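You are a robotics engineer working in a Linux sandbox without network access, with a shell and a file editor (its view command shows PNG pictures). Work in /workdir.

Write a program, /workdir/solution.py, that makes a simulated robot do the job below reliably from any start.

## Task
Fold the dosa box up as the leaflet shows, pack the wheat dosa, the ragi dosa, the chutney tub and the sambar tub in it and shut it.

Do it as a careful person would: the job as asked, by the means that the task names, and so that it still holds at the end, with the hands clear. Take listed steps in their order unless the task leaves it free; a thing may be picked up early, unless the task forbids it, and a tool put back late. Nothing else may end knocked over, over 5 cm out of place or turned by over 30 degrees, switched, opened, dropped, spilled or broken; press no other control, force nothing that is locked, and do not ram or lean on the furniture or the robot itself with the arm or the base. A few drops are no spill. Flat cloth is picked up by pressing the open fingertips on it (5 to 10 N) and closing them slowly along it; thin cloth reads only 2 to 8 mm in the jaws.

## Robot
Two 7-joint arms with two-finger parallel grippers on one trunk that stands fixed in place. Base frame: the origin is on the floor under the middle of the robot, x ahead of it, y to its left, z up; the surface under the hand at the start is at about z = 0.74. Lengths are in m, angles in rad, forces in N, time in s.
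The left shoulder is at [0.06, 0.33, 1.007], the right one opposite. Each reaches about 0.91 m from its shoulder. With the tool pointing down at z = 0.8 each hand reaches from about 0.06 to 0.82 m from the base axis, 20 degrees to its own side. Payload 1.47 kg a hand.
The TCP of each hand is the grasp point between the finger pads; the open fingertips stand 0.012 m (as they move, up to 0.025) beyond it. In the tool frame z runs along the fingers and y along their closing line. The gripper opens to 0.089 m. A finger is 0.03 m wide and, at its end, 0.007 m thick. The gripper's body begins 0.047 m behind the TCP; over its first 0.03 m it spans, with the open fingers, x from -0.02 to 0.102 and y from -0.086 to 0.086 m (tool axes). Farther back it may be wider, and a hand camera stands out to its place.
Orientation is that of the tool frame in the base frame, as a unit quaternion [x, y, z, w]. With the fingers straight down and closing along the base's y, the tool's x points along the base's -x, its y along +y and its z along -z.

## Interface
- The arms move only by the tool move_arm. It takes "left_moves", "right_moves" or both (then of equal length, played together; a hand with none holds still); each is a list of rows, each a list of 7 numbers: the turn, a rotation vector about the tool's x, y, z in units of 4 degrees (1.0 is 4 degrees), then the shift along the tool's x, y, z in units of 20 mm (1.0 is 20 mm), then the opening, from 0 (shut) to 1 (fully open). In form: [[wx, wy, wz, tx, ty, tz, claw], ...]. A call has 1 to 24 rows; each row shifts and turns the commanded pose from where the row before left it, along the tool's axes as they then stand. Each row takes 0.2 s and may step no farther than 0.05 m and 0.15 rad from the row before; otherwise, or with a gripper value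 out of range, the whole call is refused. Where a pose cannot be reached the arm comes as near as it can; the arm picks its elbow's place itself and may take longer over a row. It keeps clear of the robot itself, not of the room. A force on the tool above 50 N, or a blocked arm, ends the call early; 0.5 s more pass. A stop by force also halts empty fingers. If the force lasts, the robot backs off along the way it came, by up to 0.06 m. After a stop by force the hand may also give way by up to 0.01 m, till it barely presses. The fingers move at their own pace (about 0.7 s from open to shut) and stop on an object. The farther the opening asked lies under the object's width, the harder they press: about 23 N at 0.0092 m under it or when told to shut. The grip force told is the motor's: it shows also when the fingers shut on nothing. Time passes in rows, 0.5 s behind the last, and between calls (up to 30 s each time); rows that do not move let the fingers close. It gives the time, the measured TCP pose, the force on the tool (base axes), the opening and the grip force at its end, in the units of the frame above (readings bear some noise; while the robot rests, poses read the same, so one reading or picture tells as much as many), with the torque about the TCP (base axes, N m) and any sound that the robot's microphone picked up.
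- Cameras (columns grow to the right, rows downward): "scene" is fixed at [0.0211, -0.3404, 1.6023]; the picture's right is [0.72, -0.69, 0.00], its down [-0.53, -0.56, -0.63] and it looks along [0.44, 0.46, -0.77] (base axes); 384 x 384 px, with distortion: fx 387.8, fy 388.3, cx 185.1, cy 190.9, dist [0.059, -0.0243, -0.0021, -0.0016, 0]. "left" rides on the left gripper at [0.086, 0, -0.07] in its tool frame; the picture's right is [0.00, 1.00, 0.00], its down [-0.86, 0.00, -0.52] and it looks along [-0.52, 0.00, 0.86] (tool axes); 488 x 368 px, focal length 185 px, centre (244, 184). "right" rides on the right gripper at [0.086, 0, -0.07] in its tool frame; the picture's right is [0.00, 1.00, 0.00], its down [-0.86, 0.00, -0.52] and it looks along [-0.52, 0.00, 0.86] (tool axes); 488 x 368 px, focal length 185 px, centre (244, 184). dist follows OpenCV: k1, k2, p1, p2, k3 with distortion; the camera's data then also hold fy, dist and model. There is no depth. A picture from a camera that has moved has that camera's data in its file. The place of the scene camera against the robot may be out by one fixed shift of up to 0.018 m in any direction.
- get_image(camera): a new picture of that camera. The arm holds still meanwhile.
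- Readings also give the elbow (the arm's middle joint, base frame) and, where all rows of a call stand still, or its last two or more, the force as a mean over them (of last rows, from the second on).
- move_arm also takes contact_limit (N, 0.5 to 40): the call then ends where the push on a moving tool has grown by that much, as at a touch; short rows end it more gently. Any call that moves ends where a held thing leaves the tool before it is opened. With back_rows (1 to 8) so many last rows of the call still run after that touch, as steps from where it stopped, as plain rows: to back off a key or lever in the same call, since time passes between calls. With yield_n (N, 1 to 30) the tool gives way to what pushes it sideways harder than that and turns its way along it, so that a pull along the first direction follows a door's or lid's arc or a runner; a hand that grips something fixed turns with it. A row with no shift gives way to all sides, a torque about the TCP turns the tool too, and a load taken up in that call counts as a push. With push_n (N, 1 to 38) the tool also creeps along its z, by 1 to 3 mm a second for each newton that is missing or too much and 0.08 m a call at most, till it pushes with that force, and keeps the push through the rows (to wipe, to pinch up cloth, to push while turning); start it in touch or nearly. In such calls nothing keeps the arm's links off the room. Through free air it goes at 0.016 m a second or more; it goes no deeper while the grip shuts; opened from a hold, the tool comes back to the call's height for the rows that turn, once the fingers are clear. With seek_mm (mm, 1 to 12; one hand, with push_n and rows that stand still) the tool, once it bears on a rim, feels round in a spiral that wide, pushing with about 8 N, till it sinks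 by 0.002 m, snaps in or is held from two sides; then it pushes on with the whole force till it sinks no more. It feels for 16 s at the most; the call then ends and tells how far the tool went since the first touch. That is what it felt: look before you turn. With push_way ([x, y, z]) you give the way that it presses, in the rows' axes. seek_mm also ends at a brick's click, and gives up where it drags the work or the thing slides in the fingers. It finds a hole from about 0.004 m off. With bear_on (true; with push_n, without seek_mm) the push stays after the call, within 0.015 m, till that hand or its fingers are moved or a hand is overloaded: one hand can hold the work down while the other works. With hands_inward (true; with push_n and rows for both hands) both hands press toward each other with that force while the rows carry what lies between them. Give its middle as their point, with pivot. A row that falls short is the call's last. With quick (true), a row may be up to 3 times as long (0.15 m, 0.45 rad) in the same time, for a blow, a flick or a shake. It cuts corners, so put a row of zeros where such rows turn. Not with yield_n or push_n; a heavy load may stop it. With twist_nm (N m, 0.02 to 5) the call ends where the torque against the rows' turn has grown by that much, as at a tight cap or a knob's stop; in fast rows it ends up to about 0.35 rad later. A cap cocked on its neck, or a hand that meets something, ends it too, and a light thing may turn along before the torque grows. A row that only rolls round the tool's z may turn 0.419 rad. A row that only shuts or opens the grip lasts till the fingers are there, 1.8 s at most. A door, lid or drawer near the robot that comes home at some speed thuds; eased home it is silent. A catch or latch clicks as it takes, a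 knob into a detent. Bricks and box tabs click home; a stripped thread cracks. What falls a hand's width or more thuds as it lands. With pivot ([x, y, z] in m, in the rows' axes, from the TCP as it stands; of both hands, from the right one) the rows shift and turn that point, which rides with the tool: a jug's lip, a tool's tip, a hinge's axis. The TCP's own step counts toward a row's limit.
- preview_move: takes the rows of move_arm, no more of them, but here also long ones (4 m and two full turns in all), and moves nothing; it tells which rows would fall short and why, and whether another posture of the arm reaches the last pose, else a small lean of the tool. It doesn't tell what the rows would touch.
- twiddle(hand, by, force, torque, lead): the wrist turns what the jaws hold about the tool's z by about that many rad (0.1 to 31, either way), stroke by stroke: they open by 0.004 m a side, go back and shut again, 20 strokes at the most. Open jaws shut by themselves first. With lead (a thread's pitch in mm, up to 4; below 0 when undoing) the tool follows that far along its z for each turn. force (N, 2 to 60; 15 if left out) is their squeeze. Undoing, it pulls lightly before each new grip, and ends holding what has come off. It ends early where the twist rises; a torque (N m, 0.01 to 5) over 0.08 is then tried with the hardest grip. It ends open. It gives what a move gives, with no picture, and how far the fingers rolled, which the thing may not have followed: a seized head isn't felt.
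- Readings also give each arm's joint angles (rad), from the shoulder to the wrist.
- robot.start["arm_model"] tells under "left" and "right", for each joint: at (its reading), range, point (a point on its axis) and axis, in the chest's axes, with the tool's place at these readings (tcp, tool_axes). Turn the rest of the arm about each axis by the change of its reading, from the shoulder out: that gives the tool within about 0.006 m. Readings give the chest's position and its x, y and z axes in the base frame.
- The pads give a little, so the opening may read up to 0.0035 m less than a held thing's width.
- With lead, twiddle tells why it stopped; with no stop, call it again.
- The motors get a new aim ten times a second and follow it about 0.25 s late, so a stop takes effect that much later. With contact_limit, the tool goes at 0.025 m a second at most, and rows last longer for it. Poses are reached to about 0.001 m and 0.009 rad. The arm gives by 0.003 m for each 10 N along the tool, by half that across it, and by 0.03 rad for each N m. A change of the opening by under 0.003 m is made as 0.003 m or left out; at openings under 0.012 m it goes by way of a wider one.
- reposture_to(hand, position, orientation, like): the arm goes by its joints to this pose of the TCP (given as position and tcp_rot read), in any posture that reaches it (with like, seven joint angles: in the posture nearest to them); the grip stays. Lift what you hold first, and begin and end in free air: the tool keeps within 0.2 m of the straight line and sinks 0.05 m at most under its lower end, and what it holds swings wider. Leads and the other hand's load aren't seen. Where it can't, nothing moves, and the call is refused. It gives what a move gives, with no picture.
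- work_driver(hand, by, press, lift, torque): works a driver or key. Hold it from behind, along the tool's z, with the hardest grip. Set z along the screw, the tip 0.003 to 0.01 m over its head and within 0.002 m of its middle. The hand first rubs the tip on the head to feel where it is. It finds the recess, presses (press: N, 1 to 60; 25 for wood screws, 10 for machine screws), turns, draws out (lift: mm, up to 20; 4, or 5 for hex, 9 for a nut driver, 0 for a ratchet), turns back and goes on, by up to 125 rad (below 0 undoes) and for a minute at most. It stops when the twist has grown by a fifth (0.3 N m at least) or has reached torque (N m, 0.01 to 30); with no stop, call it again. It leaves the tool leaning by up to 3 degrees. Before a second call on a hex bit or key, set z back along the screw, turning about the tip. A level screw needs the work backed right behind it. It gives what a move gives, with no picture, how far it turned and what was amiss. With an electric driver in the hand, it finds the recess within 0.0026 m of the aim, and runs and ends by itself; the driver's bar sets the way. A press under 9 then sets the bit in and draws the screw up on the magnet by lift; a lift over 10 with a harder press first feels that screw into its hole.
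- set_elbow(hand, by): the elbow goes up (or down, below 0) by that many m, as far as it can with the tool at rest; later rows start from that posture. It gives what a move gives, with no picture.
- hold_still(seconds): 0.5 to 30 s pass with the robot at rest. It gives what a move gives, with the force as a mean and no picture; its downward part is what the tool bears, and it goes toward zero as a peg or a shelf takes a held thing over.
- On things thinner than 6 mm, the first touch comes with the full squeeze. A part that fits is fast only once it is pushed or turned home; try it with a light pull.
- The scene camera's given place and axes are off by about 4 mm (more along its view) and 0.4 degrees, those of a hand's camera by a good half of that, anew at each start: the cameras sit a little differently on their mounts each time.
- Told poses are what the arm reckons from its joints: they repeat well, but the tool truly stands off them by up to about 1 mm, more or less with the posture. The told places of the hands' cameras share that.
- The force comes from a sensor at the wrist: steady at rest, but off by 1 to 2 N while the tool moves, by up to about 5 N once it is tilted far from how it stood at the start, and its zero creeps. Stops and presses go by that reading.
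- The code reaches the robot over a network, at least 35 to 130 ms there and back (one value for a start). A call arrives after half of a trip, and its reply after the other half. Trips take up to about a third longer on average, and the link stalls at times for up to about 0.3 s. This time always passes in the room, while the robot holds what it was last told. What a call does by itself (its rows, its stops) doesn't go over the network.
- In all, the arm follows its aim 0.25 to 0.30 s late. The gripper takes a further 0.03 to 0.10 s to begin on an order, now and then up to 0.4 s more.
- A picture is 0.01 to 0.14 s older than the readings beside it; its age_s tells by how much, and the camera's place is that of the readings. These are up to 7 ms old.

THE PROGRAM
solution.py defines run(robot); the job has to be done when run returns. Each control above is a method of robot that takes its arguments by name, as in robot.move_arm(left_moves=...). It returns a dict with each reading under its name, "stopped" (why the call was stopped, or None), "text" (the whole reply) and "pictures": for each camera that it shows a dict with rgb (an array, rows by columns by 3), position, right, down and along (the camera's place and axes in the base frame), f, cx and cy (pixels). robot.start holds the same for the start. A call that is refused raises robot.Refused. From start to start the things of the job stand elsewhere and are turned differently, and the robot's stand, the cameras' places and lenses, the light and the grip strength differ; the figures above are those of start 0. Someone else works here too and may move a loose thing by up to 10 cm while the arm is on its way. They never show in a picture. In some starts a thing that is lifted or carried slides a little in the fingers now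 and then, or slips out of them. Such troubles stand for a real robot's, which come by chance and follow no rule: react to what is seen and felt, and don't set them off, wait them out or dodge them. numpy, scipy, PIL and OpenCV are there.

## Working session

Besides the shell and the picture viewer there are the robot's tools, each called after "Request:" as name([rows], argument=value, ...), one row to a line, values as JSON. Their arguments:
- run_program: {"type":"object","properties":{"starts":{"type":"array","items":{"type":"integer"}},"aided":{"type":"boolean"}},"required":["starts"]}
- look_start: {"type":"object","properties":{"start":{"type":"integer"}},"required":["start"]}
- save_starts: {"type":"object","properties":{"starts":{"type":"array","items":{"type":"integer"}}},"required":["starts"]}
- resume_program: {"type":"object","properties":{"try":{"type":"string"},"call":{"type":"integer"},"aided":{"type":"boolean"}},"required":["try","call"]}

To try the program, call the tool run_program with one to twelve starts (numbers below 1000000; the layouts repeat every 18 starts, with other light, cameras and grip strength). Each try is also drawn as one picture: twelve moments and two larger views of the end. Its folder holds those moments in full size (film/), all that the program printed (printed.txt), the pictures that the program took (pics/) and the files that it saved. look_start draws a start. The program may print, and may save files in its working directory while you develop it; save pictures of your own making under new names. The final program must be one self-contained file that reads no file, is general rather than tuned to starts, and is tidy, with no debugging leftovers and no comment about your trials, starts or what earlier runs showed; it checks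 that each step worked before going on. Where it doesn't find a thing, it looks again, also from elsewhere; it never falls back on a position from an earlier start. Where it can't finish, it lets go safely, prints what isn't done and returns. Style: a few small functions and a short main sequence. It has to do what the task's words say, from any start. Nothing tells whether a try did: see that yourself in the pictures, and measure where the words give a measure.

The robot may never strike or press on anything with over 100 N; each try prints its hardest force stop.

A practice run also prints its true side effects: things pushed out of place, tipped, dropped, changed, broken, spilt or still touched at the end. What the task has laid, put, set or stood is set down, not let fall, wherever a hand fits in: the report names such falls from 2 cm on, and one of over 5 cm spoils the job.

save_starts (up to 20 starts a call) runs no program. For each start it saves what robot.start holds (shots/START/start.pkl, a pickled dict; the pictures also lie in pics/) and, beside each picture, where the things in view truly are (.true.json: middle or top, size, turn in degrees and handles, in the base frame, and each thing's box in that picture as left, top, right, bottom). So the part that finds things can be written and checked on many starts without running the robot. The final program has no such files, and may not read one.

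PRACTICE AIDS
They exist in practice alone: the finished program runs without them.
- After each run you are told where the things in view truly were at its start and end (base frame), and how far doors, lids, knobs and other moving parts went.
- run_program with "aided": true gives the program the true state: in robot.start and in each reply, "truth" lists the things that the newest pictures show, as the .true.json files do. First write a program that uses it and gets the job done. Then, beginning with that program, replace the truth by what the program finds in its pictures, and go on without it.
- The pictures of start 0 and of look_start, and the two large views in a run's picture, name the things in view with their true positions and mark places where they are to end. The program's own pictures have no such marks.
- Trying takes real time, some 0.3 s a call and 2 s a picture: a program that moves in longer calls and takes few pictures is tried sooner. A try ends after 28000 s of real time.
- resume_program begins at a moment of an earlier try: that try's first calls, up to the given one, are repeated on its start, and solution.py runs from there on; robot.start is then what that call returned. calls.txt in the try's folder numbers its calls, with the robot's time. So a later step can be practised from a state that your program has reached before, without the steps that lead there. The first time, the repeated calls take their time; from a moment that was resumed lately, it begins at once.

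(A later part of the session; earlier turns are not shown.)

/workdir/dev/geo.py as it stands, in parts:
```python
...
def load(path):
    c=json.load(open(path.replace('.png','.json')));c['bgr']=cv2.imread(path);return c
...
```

```bash
cd /workdir; cat dev/geo.py dev/model.py; cat shots/0/pics/*scene.true.json | head -150; ls shots/0 shots/0/pics
```

```text
import numpy as np, cv2, json, pickle
def project(cam,P):
    P=np.atleast_2d(P)-np.array(cam['position'])
    x=P@np.array(cam['right']);y=P@np.array(cam['down']);z=P@np.array(cam['along'])
    x=x/z;y=y/z
    if 'dist' in cam:
        k1,k2,p1,p2,k3=cam['dist'];r=x*x+y*y;g=1+k1*r+k2*r*r+k3*r**3
        x,y=x*g+2*p1*x*y+p2*(r+2*x*x),y*g+p1*(r+2*y*y)+2*p2*x*y
    return np.c_[cam['f']*x+cam['cx'],cam.get('fy',cam['f'])*y+cam['cy']]
def ray(cam,uv):
    uv=np.atleast_2d(np.array(uv,float))
    K=np.array([[cam['f'],0,cam['cx']],[0,cam.get('fy',cam['f']),cam['cy']],[0,0,1]])
    n=cv2.undistortPoints(uv[:,None],K,np.array(cam.get('dist',np.zeros(5)),float))[:,0]
    return n[:,:1]*np.array(cam['right'])+n[:,1:]*np.array(cam['down'])+np.array(cam['along'])
def back(cam,uv,z):
    d=ray(cam,uv);p=np.array(cam['position'])
    return p+d*((z-p[2])/d[:,2:])
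def load(path):
    c=json.load(open(path.replace('.png','.json')));c['bgr']=cv2.imread(path);return c
def ortho(cam,org,yaw,xr,yr,res,z):
    xs=np.arange(xr[0],xr[1],res);ys=np.arange(yr[1],yr[0],-res)
    X,Y=np.meshgrid(xs,ys);c,s=np.cos(yaw),np.sin(yaw)
    P=np.c_[org[0]+c*X.ravel()-s*Y.ravel(),org[1]+s*X.ravel()+c*Y.ravel(),np.full(X.size,z)]
    uv=project(cam,P).astype(np.float32)
    bad=((P-np.array(cam['position']))@np.array(cam['along']))<0.01
    uv[bad]=-10
    return cv2.remap(cam['bgr'],uv[:,0].reshape(X.shape),uv[:,1].reshape(X.shape),cv2.INTER_CUBIC)
import numpy as np, cv2, sys
from scipy.spatial.transform import Rotation as Rot
sys.path.insert(0,'/workdir/dev')
from geo import *
# name: parent, hinge point (u,v), outward (u,v), polygon in flat coordinates
def rect(u0,u1,v0,v1): return [(u0,v0),(u1,v0),(u1,v1),(u0,v1)]
P={}
P['base']=(None,(0,0),(1,0),rect(-.0865,.0865,-.1015,.1015))
for g,n in ((1,'l'),(-1,'r')):
    P[n+'s']=('base',(0,g*.1015),(0,g),rect(-.0835,.083,g*.1015,g*.150))
    P[n+'fe']=(n+'s',(-.0835,0),(-1,0),[(-.0835,g*.105),(-.1425,g*.105),(-.1425,g*.138),(-.1225,g*.148),(-.0835,g*.148)])
    P[n+'be']=(n+'s',(.083,0),(1,0),[(.083,g*.105),(.138,g*.105),(.138,g*.138),(.118,g*.148),(.083,g*.148)])
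    P[n+'lw']=('l',(0,g*.0965),(0,g),[(.14,g*.0965),(.18,g*.136),(.275,g*.136),(.295,g*.0965)])
P['fw']=('base',(-.0865,0),(-1,0),rect(-.0865,-.1345,-.1015,.1015))
P['wt']=('fw',(-.1345,0),(-1,0),rect(-.1345,-.1415,-.0985,.0985))
P['iw']=('wt',(-.1415,0),(-1,0),[(-.1415,-.0985),(-.188,-.0985),(-.188,-.073),(-.191,-.073),(-.191,-.04),(-.188,-.04),(-.188,.04),(-.191,.04),(-.191,.073),(-.188,.073),(-.188,.0985),(-.1415,.0985)])
P['bw']=('base',(.0865,0),(1,0),rect(.0865,.1345,-.1015,.1015))
P['l']=('bw',(.1345,0),(1,0),rect(.1345,.297,-.0965,.0965))
P['lf']=('l',(.297,0),(1,0),[(.297,-.09),(.337,-.08),(.337,.08),(.297,.09)])
def tf(name,ang):
    if name is None: return np.eye(4)
    par,h,o,_=P[name]
    a=np.radians(ang.get(name,0)); ax=np.cross([*o,0],[0,0,1.])
    R=Rot.from_rotvec(ax*a).as_matrix(); h=np.array([*h,.0015]); T=np.eye(4); T[:3,:3]=R; T[:3,3]=h-R@h
    return tf(par,ang)@T
def polys(centre,yaw,ang,z0=.7403,face=.0015):
    R=Rot.from_euler('z',yaw,degrees=True).as_matrix(); o=np.array([centre[0],centre[1],z0])
    out={}
    for n in P:
        T=tf(n,ang); q=np.array([[*p,face,1] for p in P[n][3]])@T.T
        out[n]=q[:,:3]@R.T+o
    return out
def overlay(f,centre,yaw,ang,k=2):
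    c=load(f); im=cv2.resize(c['bgr'],None,fx=k,fy=k,interpolation=cv2.INTER_CUBIC)
    for n,q in polys(centre,yaw,ang).items():
        for a,b in zip(q,np.roll(q,-1,0)):
            s=a+np.linspace(0,1,12)[:,None]*(b-a)
            s=s[(s-c['position'])@np.array(c['along'])>.02]
            if len(s)>1: cv2.polylines(im,[((project(c,s)+.5)*k-.5).round().astype(np.int32)],False,(0,0,255),1)
    return im
def parse(line):
    import re
    m=re.search(r'\(\[([^\]]*)\], ([-\d.]+)',line)
    return [float(x) for x in m.group(1).split(',')],float(m.group(2))+90,{k:float(v) for k,v in re.findall(r'(\w+)=([-\d]+)',line)}
{"time_s": 0.0, "things": [{"name": "dosa box", "centre": [0.447, 0.21, 0.741], "size": [0.203, 0.173, 0.003], "yaw": -105.0, "tilt": 0, "foot_top_z": [0.74, 0.743], "box": [115, 159, 202, 232]}, {"name": "wheat dosa", "centre": [0.412, -0.051, 0.765], "size": [0.128, 0.033, 0.031], "yaw": -161.0, "tilt": 0, "foot_top_z": [0.75, 0.781], "box": [197, 231, 232, 281]}, {"name": "dosa box inside", "top": [0.448, 0.209, 0.743], "size": [0.176, 0.136], "yaw": -105.0}, {"name": "ragi dosa", "centre": [0.431, -0.118, 0.765], "size": [0.128, 0.033, 0.031], "yaw": -166.0, "tilt": 0, "foot_top_z": [0.75, 0.781], "box": [222, 245, 260, 295]}, {"name": "chutney tub", "centre": [0.501, -0.195, 0.767], "size": [0.051, 0.051, 0.034], "yaw": -164.0, "tilt": 0, "foot_top_z": [0.75, 0.784], "box": [276, 259, 300, 283]}, {"name": "sambar tub", "centre": [0.414, -0.221, 0.767], "size": [0.051, 0.051, 0.034], "yaw": -164.0, "tilt": 0, "foot_top_z": [0.75, 0.784], "box": [261, 290, 286, 316]}, {"name": "dosa box left back ear", "centre": [0.586, 0.302, 0.741], "handles": [[0.603, 0.288, 0.741]], "moves": "turns", "axis": [-0.26, -0.97, 0.0], "pivot": [0.56, 0.31, 0.741], "now": 0.0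, "shut_open": [90.0, 0.0], "box": [160, 146, 183, 159]}, {"name": "dosa box back wall", "centre": [0.554, 0.181, 0.741], "moves": "turns", "axis": [-0.26, -0.97, 0.0], "pivot": [0.53, 0.187, 0.741], "now": -0.0, "shut_open": [90.0, 0.0], "box": [169, 154, 216, 207]}, {"name": "dosa box left lid wing", "centre": [0.688, 0.264, 0.741], "handles": [[0.703, 0.275, 0.741]], "moves": "turns", "axis": [0.97, -0.26, 0.0], "pivot": [0.681, 0.247, 0.741], "now": 0.0, "shut_open": [90.0, 0.0], "box": [183, 133, 226, 154]}, {"name": "dosa box lid", "centre": [0.656, 0.154, 0.741], "moves": "turns", "axis": [-0.26, -0.97, 0.0], "pivot": [0.577, 0.175, 0.741], "now": 0.0, "shut_open": [90.0, 0.0], "box": [183, 138, 256, 199]}, {"name": "dosa box left side", "centre": [0.479, 0.331, 0.741], "moves": "turns", "axis": [0.97, -0.26, 0.0], "pivot": [0.473, 0.308, 0.741], "now": 0.0, "shut_open": [90.0, 0.0], "box": [109, 150, 167, 179]}, {"name": "parts board", "centre": [0.438, -0.141, 0.745], "size": [0.2, 0.26, 0.01], "yaw": -164.0, "tilt": 0, "foot_top_z": [0.74, 0.75], "box": [183, 224, 318, 344]}, {"name": "dosa box right back ear", "centre": [0.521, 0.06, 0.741], "handles": [[0.541, 0.059, 0.741]], "moves": "turns", "axis": [-0.26, -0.97, 0.0], "pivot": [0.494, 0.066, 0.741], "now": 0.0, "shut_open": [90.0, 0.0], "box": [202, 201, 225, 220]}, {"name": "dosa box lid flap", "centre": [0.753, 0.127, 0.741], "handles": [[0.765, 0.124, 0.741]], "moves": "turns", "axis": [-0.26, -0.97, 0.0], "pivot": [0.734, 0.133, 0.741], "now": 0.0, "shut_open": [90.0, 0.0], "box": [229, 137, 270, 172]}, {"name": "dosa box right lid wing", "centre": [0.629, 0.041, 0.741], "handles": [[0.636, 0.025, 0.741]], "moves": "turns", "axis": [-0.97, 0.26, 0.0], "pivot": [0.63, 0.06, 0.741], "now": 0.0, "shut_open":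 [90.0, 0.0], "box": [217, 183, 258, 203]}, {"name": "dosa box right side", "centre": [0.414, 0.088, 0.741], "moves": "turns", "axis": [-0.97, 0.26, 0.0], "pivot": [0.42, 0.112, 0.741], "now": 0.0, "shut_open": [90.0, 0.0], "box": [145, 207, 209, 246]}]}shots/0:
pics
start.pkl

shots/0/pics:
000_left.json
000_left.png
000_left.true.json
000_right.json
000_right.png
000_right.true.json
000_scene.json
000_scene.png
000_scene.true.json
```

View /workdir/start0/pics/000_scene.png

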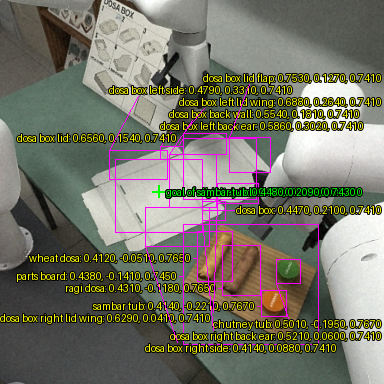

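```bash
cd /workdir; cat > dev/lay.py <<'E'
import json,glob,pickle,numpy as np
for k in range(18):
    T={}
    for c in ('scene','left','right'):
        for t in json.load(open(f'shots/{k}/pics/000_{c}.true.json'))['things']: T[t['name']]=t
    b=T.get('dosa box'); p=T.get('parts board')
    st=pickle.load(open(f'shots/{k}/start.pkl','rb'))
    f=lambda n:(np.round(T[n]['centre'][:2],3).tolist(),T[n]['yaw']) if n in T else None
    print(k,'box',b['centre'][:2],b['yaw']+90,'z',b['foot_top_z'],'board',f('parts board'),'wheat',f('wheat dosa'),'L',st['left_position'],'R',st['right_position'])
print(st.keys()); print(st['pictures'].keys(), st['pictures']['scene'].keys())
E
python dev/lay.py; python dev/mont.py /tmp/m.png 6 $(for k in $(seq 0 17); do echo shots/$k/pics/000_scene.png; done); cat dev/mont.py
```

```text
0 box [0.447, 0.21] -15.0 z [0.74, 0.743] board ([0.438, -0.141], -164.0) wheat ([0.412, -0.051], -161.0) L [0.5933, 0.2374, 0.9898] R [0.4231, -0.1877, 1.0297]
1 box [0.571, 0.182] 98.0 z [0.74, 0.743] board None wheat ([0.756, -0.179], 103.0) L [0.4285, 0.1755, 1.0144] R [0.4147, -0.2054, 1.0419]
2 box [0.449, 0.196] -33.0 z [0.74, 0.743] board ([0.495, -0.164], 67.0) wheat ([0.581, -0.2], 70.0) L [0.4306, 0.1699, 1.0676] R [0.3993, -0.2338, 1.0556]
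3 box [0.475, 0.211] -1.0 z [0.74, 0.743] board ([0.381, -0.12], -18.0) wheat ([0.352, -0.209], -15.0) L [0.4381, 0.1504, 1.0135] R [0.4185, -0.1976, 1.0229]
4 box [0.547, 0.225] -13.0 z [0.74, 0.743] board ([0.53, -0.165], 154.0) wheat ([0.571, -0.08], 157.0) L [0.4285, 0.1745, 1.0505] R [0.4168, -0.2009, 1.0827]
5 box [0.544, 0.163] 6.0 z [0.74, 0.743] board ([0.438, -0.147], -174.0) wheat ([0.429, -0.054], -171.0) L [0.4334, 0.1623, 1.061] R [0.4114, -0.211, 1.0541]
6 box [0.507, 0.193] -28.0 z [0.74, 0.743] board None wheat ([0.641, -0.094], 145.0) L [0.5466, 0.2132, 0.9869] R [0.4197, -0.1949, 1.0539]
7 box [0.484, 0.212] -32.0 z [0.74, 0.743] board None wheat ([0.472, -0.066], -165.0) L [0.4875, 0.2179, 0.9866] R [0.4328, -0.1635, 1.0484]
8 box [0.388, 0.205] -7.0 z [0.74, 0.743] board None wheat ([0.36, -0.097], -105.0) L [0.4185, 0.198, 1.0173] R [0.418, -0.1992, 1.0761]
9 box [0.432, 0.204] -2.0 z [0.74, 0.743] board ([0.466, -0.137], 14.0) wheat ([0.488, -0.228], 17.0) L [0.4931, 0.2053, 0.9844] R [0.4454, -0.1261, 1.0071]
10 box [0.432, 0.107] -12.0 z [0.74, 0.743] board ([0.493, -0.289], 9.0) wheat ([0.508, -0.382], 12.0) L [0.3889, 0.0479, 1.0835] R [0.4679, -0.379, 1.0611]
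11 box [0.494, 0.176] 2.0 z [0.74, 0.743] board ([0.455, -0.13], -16.0) wheat ([0.429, -0.22], -13.0) L [0.4361, 0.1545, 1.0449] R [0.4197, -0.1953, 1.0115]
12 box [0.474, 0.199] -3.0 z [0.74, 0.743] board ([0.461, -0.143], -158.0) wheat ([0.427, -0.056], -155.0) L [0.4571, 0.1961, 1.0319] R [0.4287, -0.174, 1.013]
13 box [0.459, 0.157] -12.0 z [0.74, 0.743] board ([0.513, -0.159], -9.0) wheat ([0.498, -0.252], -6.0) L [0.4403, 0.1423, 1.0493] R [0.4324, -0.1651, 1.0347]
14 box [0.436, 0.01] 5.0 z [0.74, 0.743] board ([0.443, -0.303], 48.0) wheat ([0.512, -0.367], 51.0) L [0.4627, 0.0004, 0.975] R [0.3721, -0.3912, 0.9747]
15 box [0.492, 0.16] -10.0 z [0.74, 0.743] board ([0.441, -0.178], 90.0) wheat ([0.535, -0.178], 93.0) L [0.4527, 0.0977, 0.9989] R [0.4126, -0.2097, 1.0717]
16 box [0.444, 0.145] -16.0 z [0.74, 0.743] board ([0.438, -0.239], -117.0) wheat ([0.355, -0.196], -114.0) L [0.3907, 0.0273, 1.0807] R [0.3922, -0.3627, 1.062]
17 box [0.52, 0.2] -28.0 z [0.74, 0.743] board ([0.452, -0.146], -37.0) wheat ([0.395, -0.221], -34.0) L [0.4296, 0.1719, 1.0171] R [0.4208, -0.1937, 1.076]
dict_keys(['stopped', 'text', 'time', 'left_position', 'left_tcp_rot', 'left_ft_force', 'left_ft_torque', 'left_grip_width', 'left_gripper_force', 'left_joint angles', 'left_elbow', 'right_position', 'right_tcp_rot', 'right_ft_force', 'right_ft_torque', 'right_grip_width', 'right_gripper_force', 'right_joint angles', 'right_elbow', 'chest position', 'chest axes', 'pictures', 'arm_model'])
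dict_keys(['scene', 'right', 'left']) dict_keys(['position', 'right', 'down', 'along', 'f', 'cx', 'cy', 'fy', 'dist', 'model', 'age_s', 'rgb'])
import sys,cv2,numpy as np
out=sys.argv[1]; cols=int(sys.argv[2]); fs=sys.argv[3:]
ims=[cv2.imread(f) for f in fs]
h=max(i.shape[0] for i in ims); w=max(i.shape[1] for i in ims)
rows=(len(ims)+cols-1)//cols
M=np.zeros((rows*h,cols*w,3),np.uint8)
for k,(i,f) in enumerate(zip(ims,fs)):
    i=i.copy(); cv2.putText(i,f.split('/')[-1][:-4],(4,14),0,0.5,(0,0,255),1)
    M[k//cols*h:k//cols*h+i.shape[0],k%cols*w:k%cols*w+i.shape[1]]=i
cv2.imwrite(out,M)
```

View /tmp/m.png

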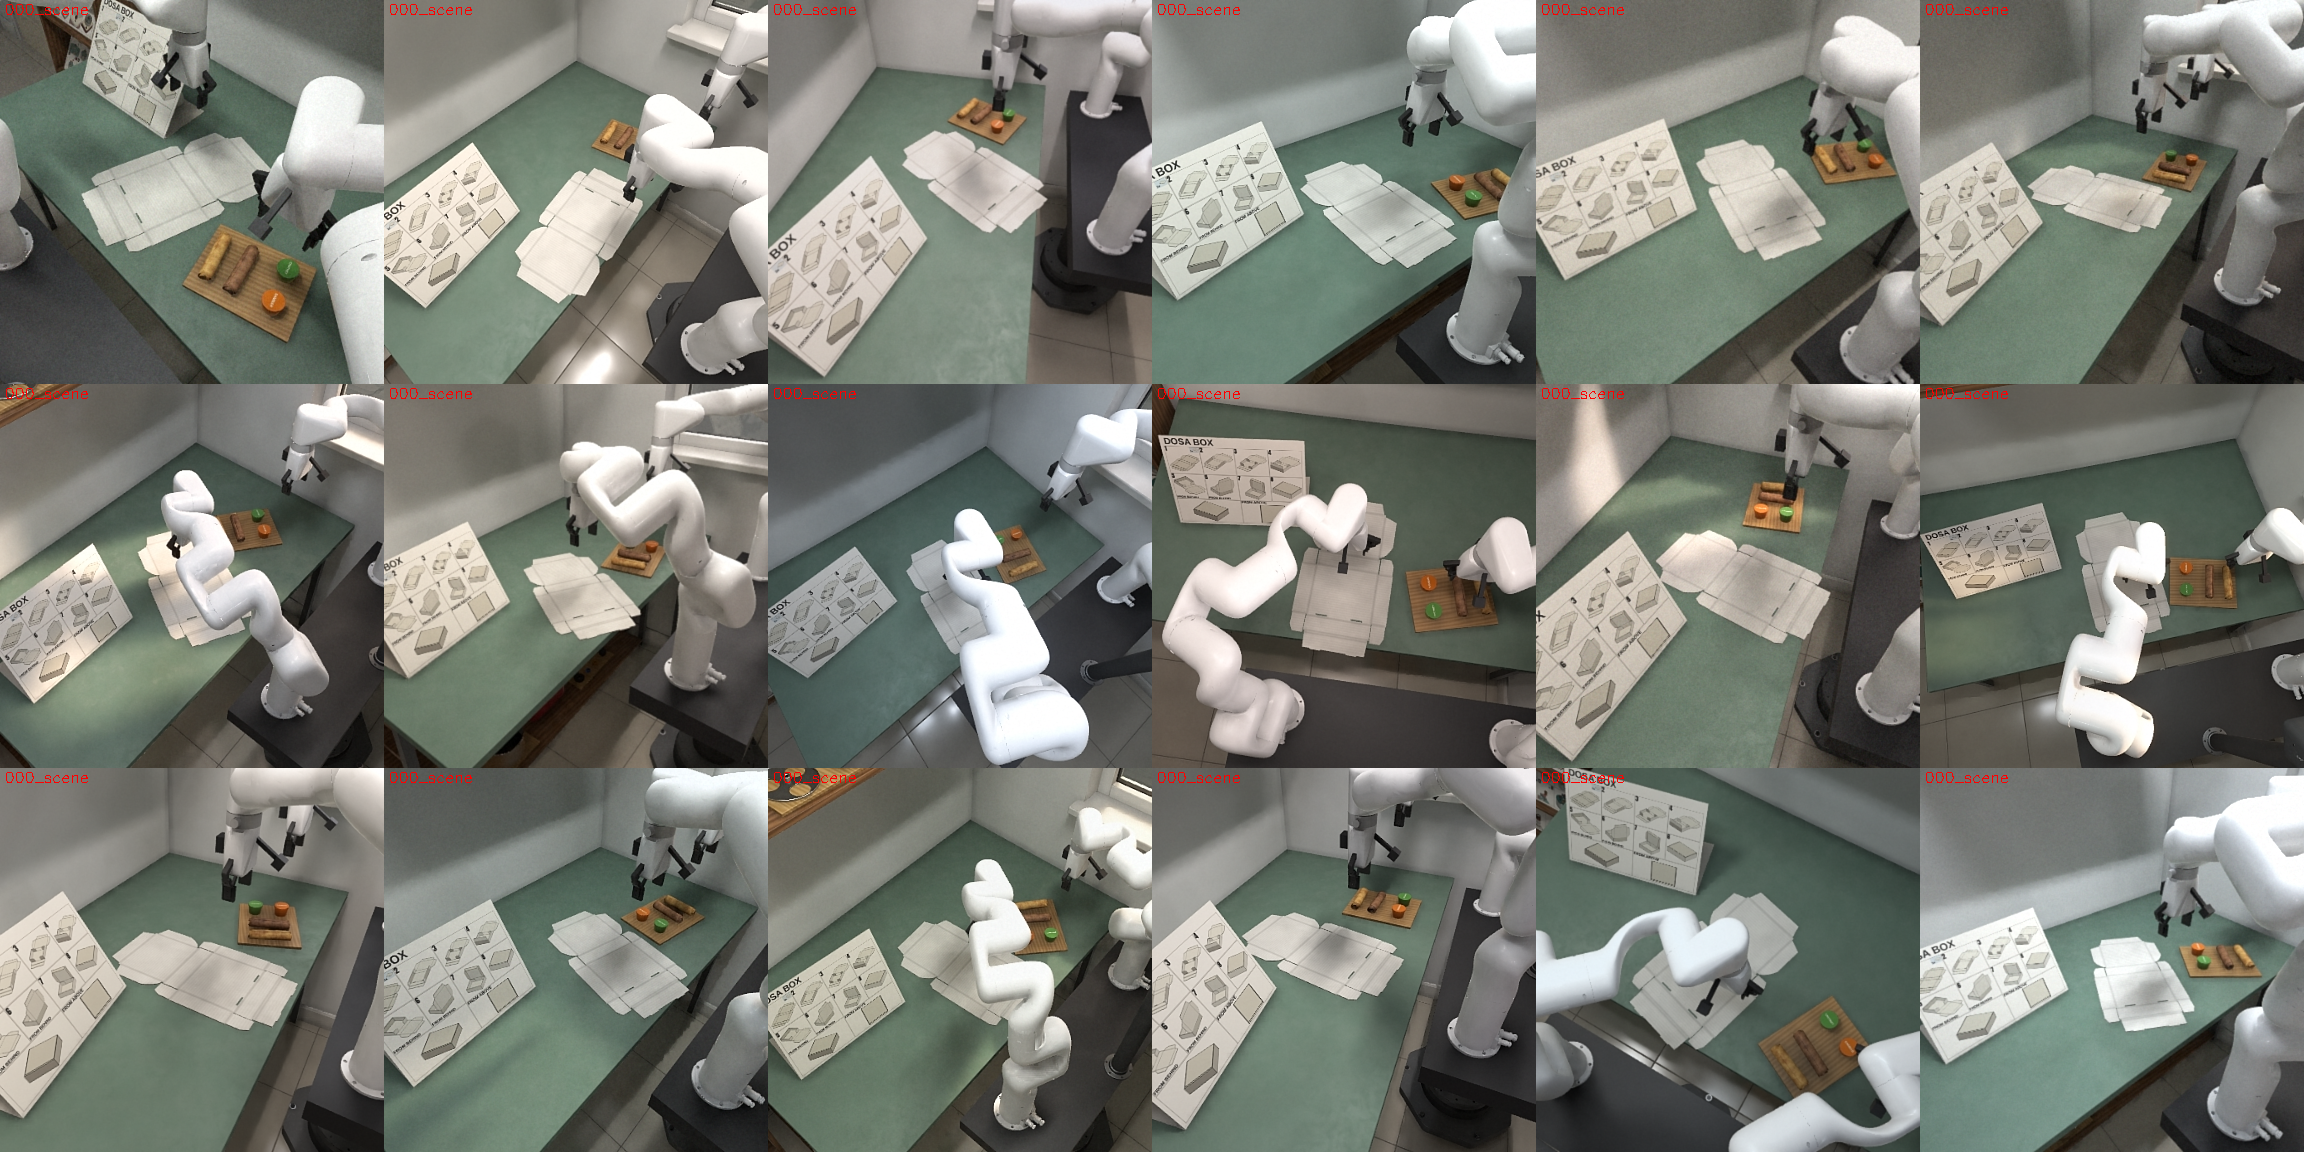

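```bash
cd /workdir; for r in 024 028 039 040 045; do echo $r; ls runs/${r}_start0/pics/*.png | xargs -n1 basename | tr '\n' ' '; echo; done; ls runs/024_start0 runs/024_start0/pics | head -20; cat runs/024_start0/printed.txt | cut -c1-170 | head -60
```

```text
024
055_left.png 056_left.png 062_left.png 070_left.png 076_left.png 079_right.png 089_right.png 096_right.png 102_right.png 104_left.png 113_left.png 
028
187_left.png 188_left.png 191_left.png 195_left.png 197_left.png 205_left.png 218_left.png 222_left.png 225_left.png 226_left.png 239_right.png 243_right.png 246_right.png 247_left.png 
039
197_left.png 198_left.png 207_right.png 210_right.png 221_right.png 236_right.png 257_left.png 270_left.png 278_right.png 279_scene.png 330_right.png 
040
271_left.png 279_right.png 280_scene.png 330_right.png 
045
333_right.png 334_right.png 341_right.png 343_right.png 346_left.png 348_left.png 351_left.png 353_right.png 355_right.png 357_right.png 359_left.png 361_left.png 365_left.png 368_right.png 
runs/024_start0:
calls.txt
film
film.png
pics
printed.txt
solution.py

runs/024_start0/pics:
055_left.json
055_left.png
056_left.json
056_left.png
062_left.json
062_left.png
070_left.json
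070_left.png
076_left.json
076_left.png
079_right.json
   truth ([0.452, 0.215, 0.741], -105.0, 0) lbe=-18 lfe=-18 ls=87 rbe=-13 rfe=-14 rs=86
#5 ear l [-61.6  66.5  10.1] [-0.4 -0.5  0.2] w 0.0 other [-3.2 -7.4 30.2] 
   truth ([0.453, 0.216, 0.741], -105.0, 0) lbe=-18 lfe=143 ls=83 rbe=-13 rfe=-14 rs=86
#11 ear l [61.1 65.3 10. ] [ 0.6 -0.8  0.6] w 0.0 other [-3.3 -7.4 31.3] 
   truth ([0.453, 0.216, 0.741], -105.0, 0) lbe=142 lfe=83 ls=85 rbe=-13 rfe=-14 rs=86
#15 side l [ -0.5 118.5  35.3] [ 1.1  1.1 -0.2] w 0.0 other [-3.2 -6.7 31.2] stopped in row 4 (left hand): the force on the tool changed by as much as was asked; the c
   truth ([0.453, 0.217, 0.741], -105.0, 0) lbe=82 lfe=83 ls=88 rbe=-13 rfe=-14 rs=86
   truth ([0.453, 0.216, 0.742], -105.0, 0) lbe=82 lfe=83 ls=88 rbe=-13 rfe=-14 rs=86
   bear left [-6.1 -0.8 21.1]
#26 ear r [-61.2 -64.9   9.9] [0.1 0.  0.1] w 0.0 other [-6.4 -3.3 25.4] 
   truth ([0.454, 0.216, 0.741], -105.0, 0) lbe=82 lfe=83 ls=88 rbe=-13 rfe=143 rs=85
#32 ear r [ 60.3 -65.4   9.7] [ 0.7  0.6 -0.1] w 0.0 other [-5.4 -2.9 24.9] 
   truth ([0.454, 0.216, 0.741], -105.0, 0) lbe=82 lfe=83 ls=88 rbe=148 rfe=82 rs=83
#36 side r [  -0.5 -116.5   34.7] [ 0.7 -1.1  0. ] w 0.0 other [-5.3 -2.8 24.6] 
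   truth ([0.455, 0.216, 0.741], -105.0, 0) lbe=82 lfe=83 ls=88 rbe=85 rfe=82 rs=87
   truth ([0.455, 0.217, 0.742], -105.0, 0) lbe=82 lfe=83 ls=88 rbe=85 rfe=82 rs=87
#44 pinch l p [0.4819 0.3151 0.7849] err [ 0.1  0.  -0.1] [ 0.   0.1 -0. ] F [ 0.2 -0.5  0.5] w 0.0031 20.2
#45 moved l p [0.5237 0.2822 0.785 ] err [-0.7 -0.6  0.5] [ 0.1  0.2 -0.1] F [-0.3 -0.1  1.9] w 0.0028 20.1
   truth ([0.496, 0.185, 0.742], -105.0, 0) lbe=82 lfe=83 ls=88 rbe=85 rfe=82 rs=87
None
   bear right [-3.7 -3.1 13.6]
dz 0.5
#54 edge l [-200.4   15.8    0.3] [-9.4  0.8  6.3] w 30.1 other [-4.2 -6.9 30.2] 
#55 arc 28 l [-184.7   16.5   46. ] [-8.   2.2  2.3] w 30.1 other [-1.6 -4.7 29.8] 
#56 off l [-206.8   13.7   47.1] [-0.3 -0.1  0.5] w 30.1 other [-1.7 -4.8 29.9] 
#57 low l [-203.    15.2    1.6] [-0.4 -0.2  0.5] w 30.1 other [-1.8 -4.5 30.4] 
#58 edge l [-197.3   15.8    0.7] [-10.2   0.5   4.8] w 30.1 other [-1.3 -4.2 29.3] 
#59 arc 25 l [-190.8   15.8   32.3] [-8.4  1.2  1.6] w 30.1 other [-0.8 -3.8 29.1] 
#60 arc 35 l [-182.7   16.    48. ] [-8.3  0.5  2.3] w 30.1 other [-0.4 -3.5 28.9] 
#61 arc 45 l [-159.9   15.3   63. ] [-0.1 -0.4  0.3] w 30.1 other [-0.6 -3.7 29. ] 
Traceback (most recent call last):
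  File "solution.py", line 386, in run
    hinge = lift(A, s, box, hinge, out, L, 11)
  File "solution.py", line 285, in lift
    return hinge + ride(A, s, box, hinge, out, length, force * 0.85, (6, 25, 35, 45, 52)) * heading(out)[:2]
                   ~~~~^^^^^^^^^^^^^^^^^^^^^^^^^^^^^^^^^^^^^^^^^^^^^^^^^^^^^^^^^^^^^^^^^^
  File "solution.py", line 272, in ride
    assert A.force(s) @ e > 1.5
           ^^^^^^^^^^^^^^^^^^^^
AssertionError
```

```bash
cd /workdir; python dev/mont.py /tmp/m.png 4 $(for k in 0 1 3 4 8 10 14 15; do echo shots/$k/pics/000_left.png; done) $(for k in 0 1 6 14; do echo shots/$k/pics/000_right.png; done)
```

```text
(no output)
```

View /tmp/m.png

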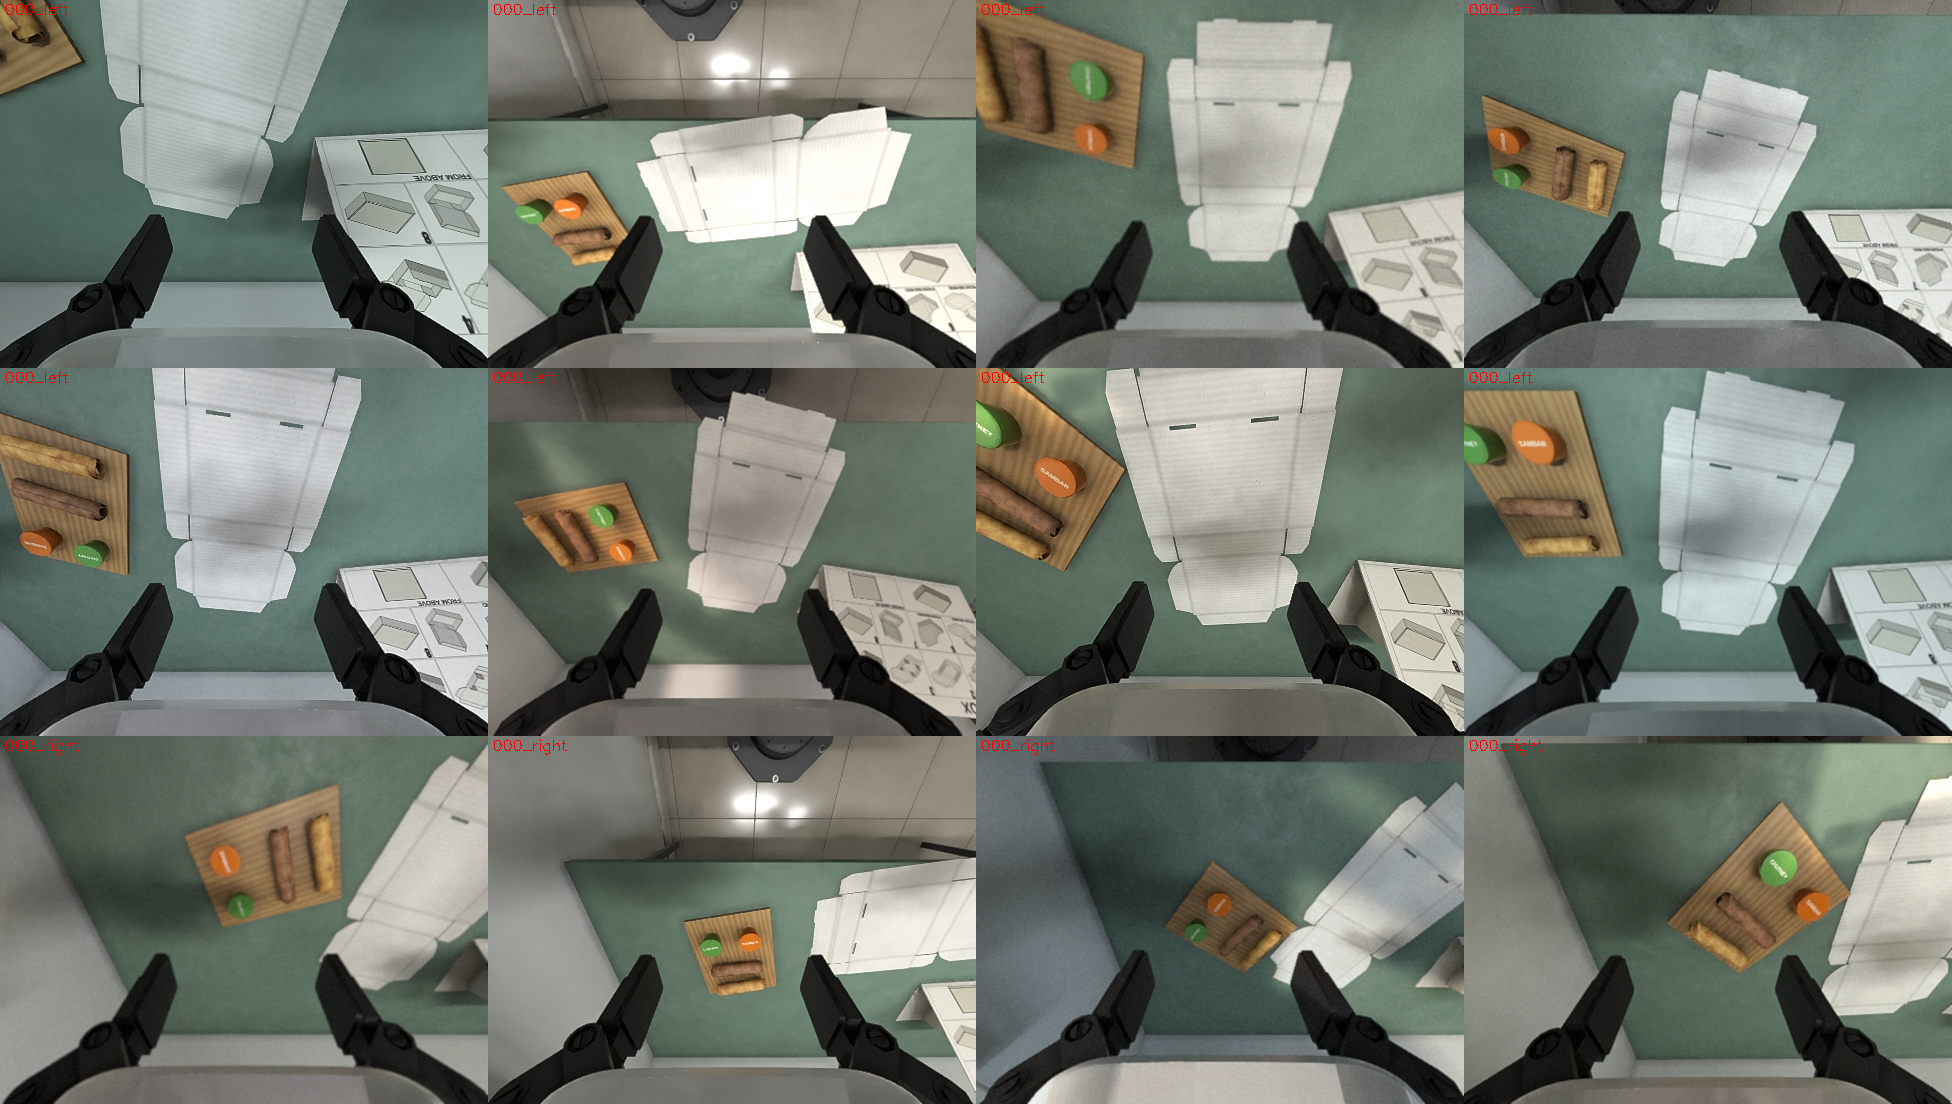

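```bash
cd /workdir; python dev/mont.py /tmp/m.png 4 runs/024_start0/pics/{055_left,076_left,079_right,102_right}.png runs/024_start0/pics/104_left.png runs/028_start0/pics/{188_left,195_left}.png runs/039_start0/pics/{198_left,278_right}.png runs/040_start0/pics/{279_right,330_right}.png runs/045_start0/pics/{365_left,368_right}.png
```

```text
(no output)
```

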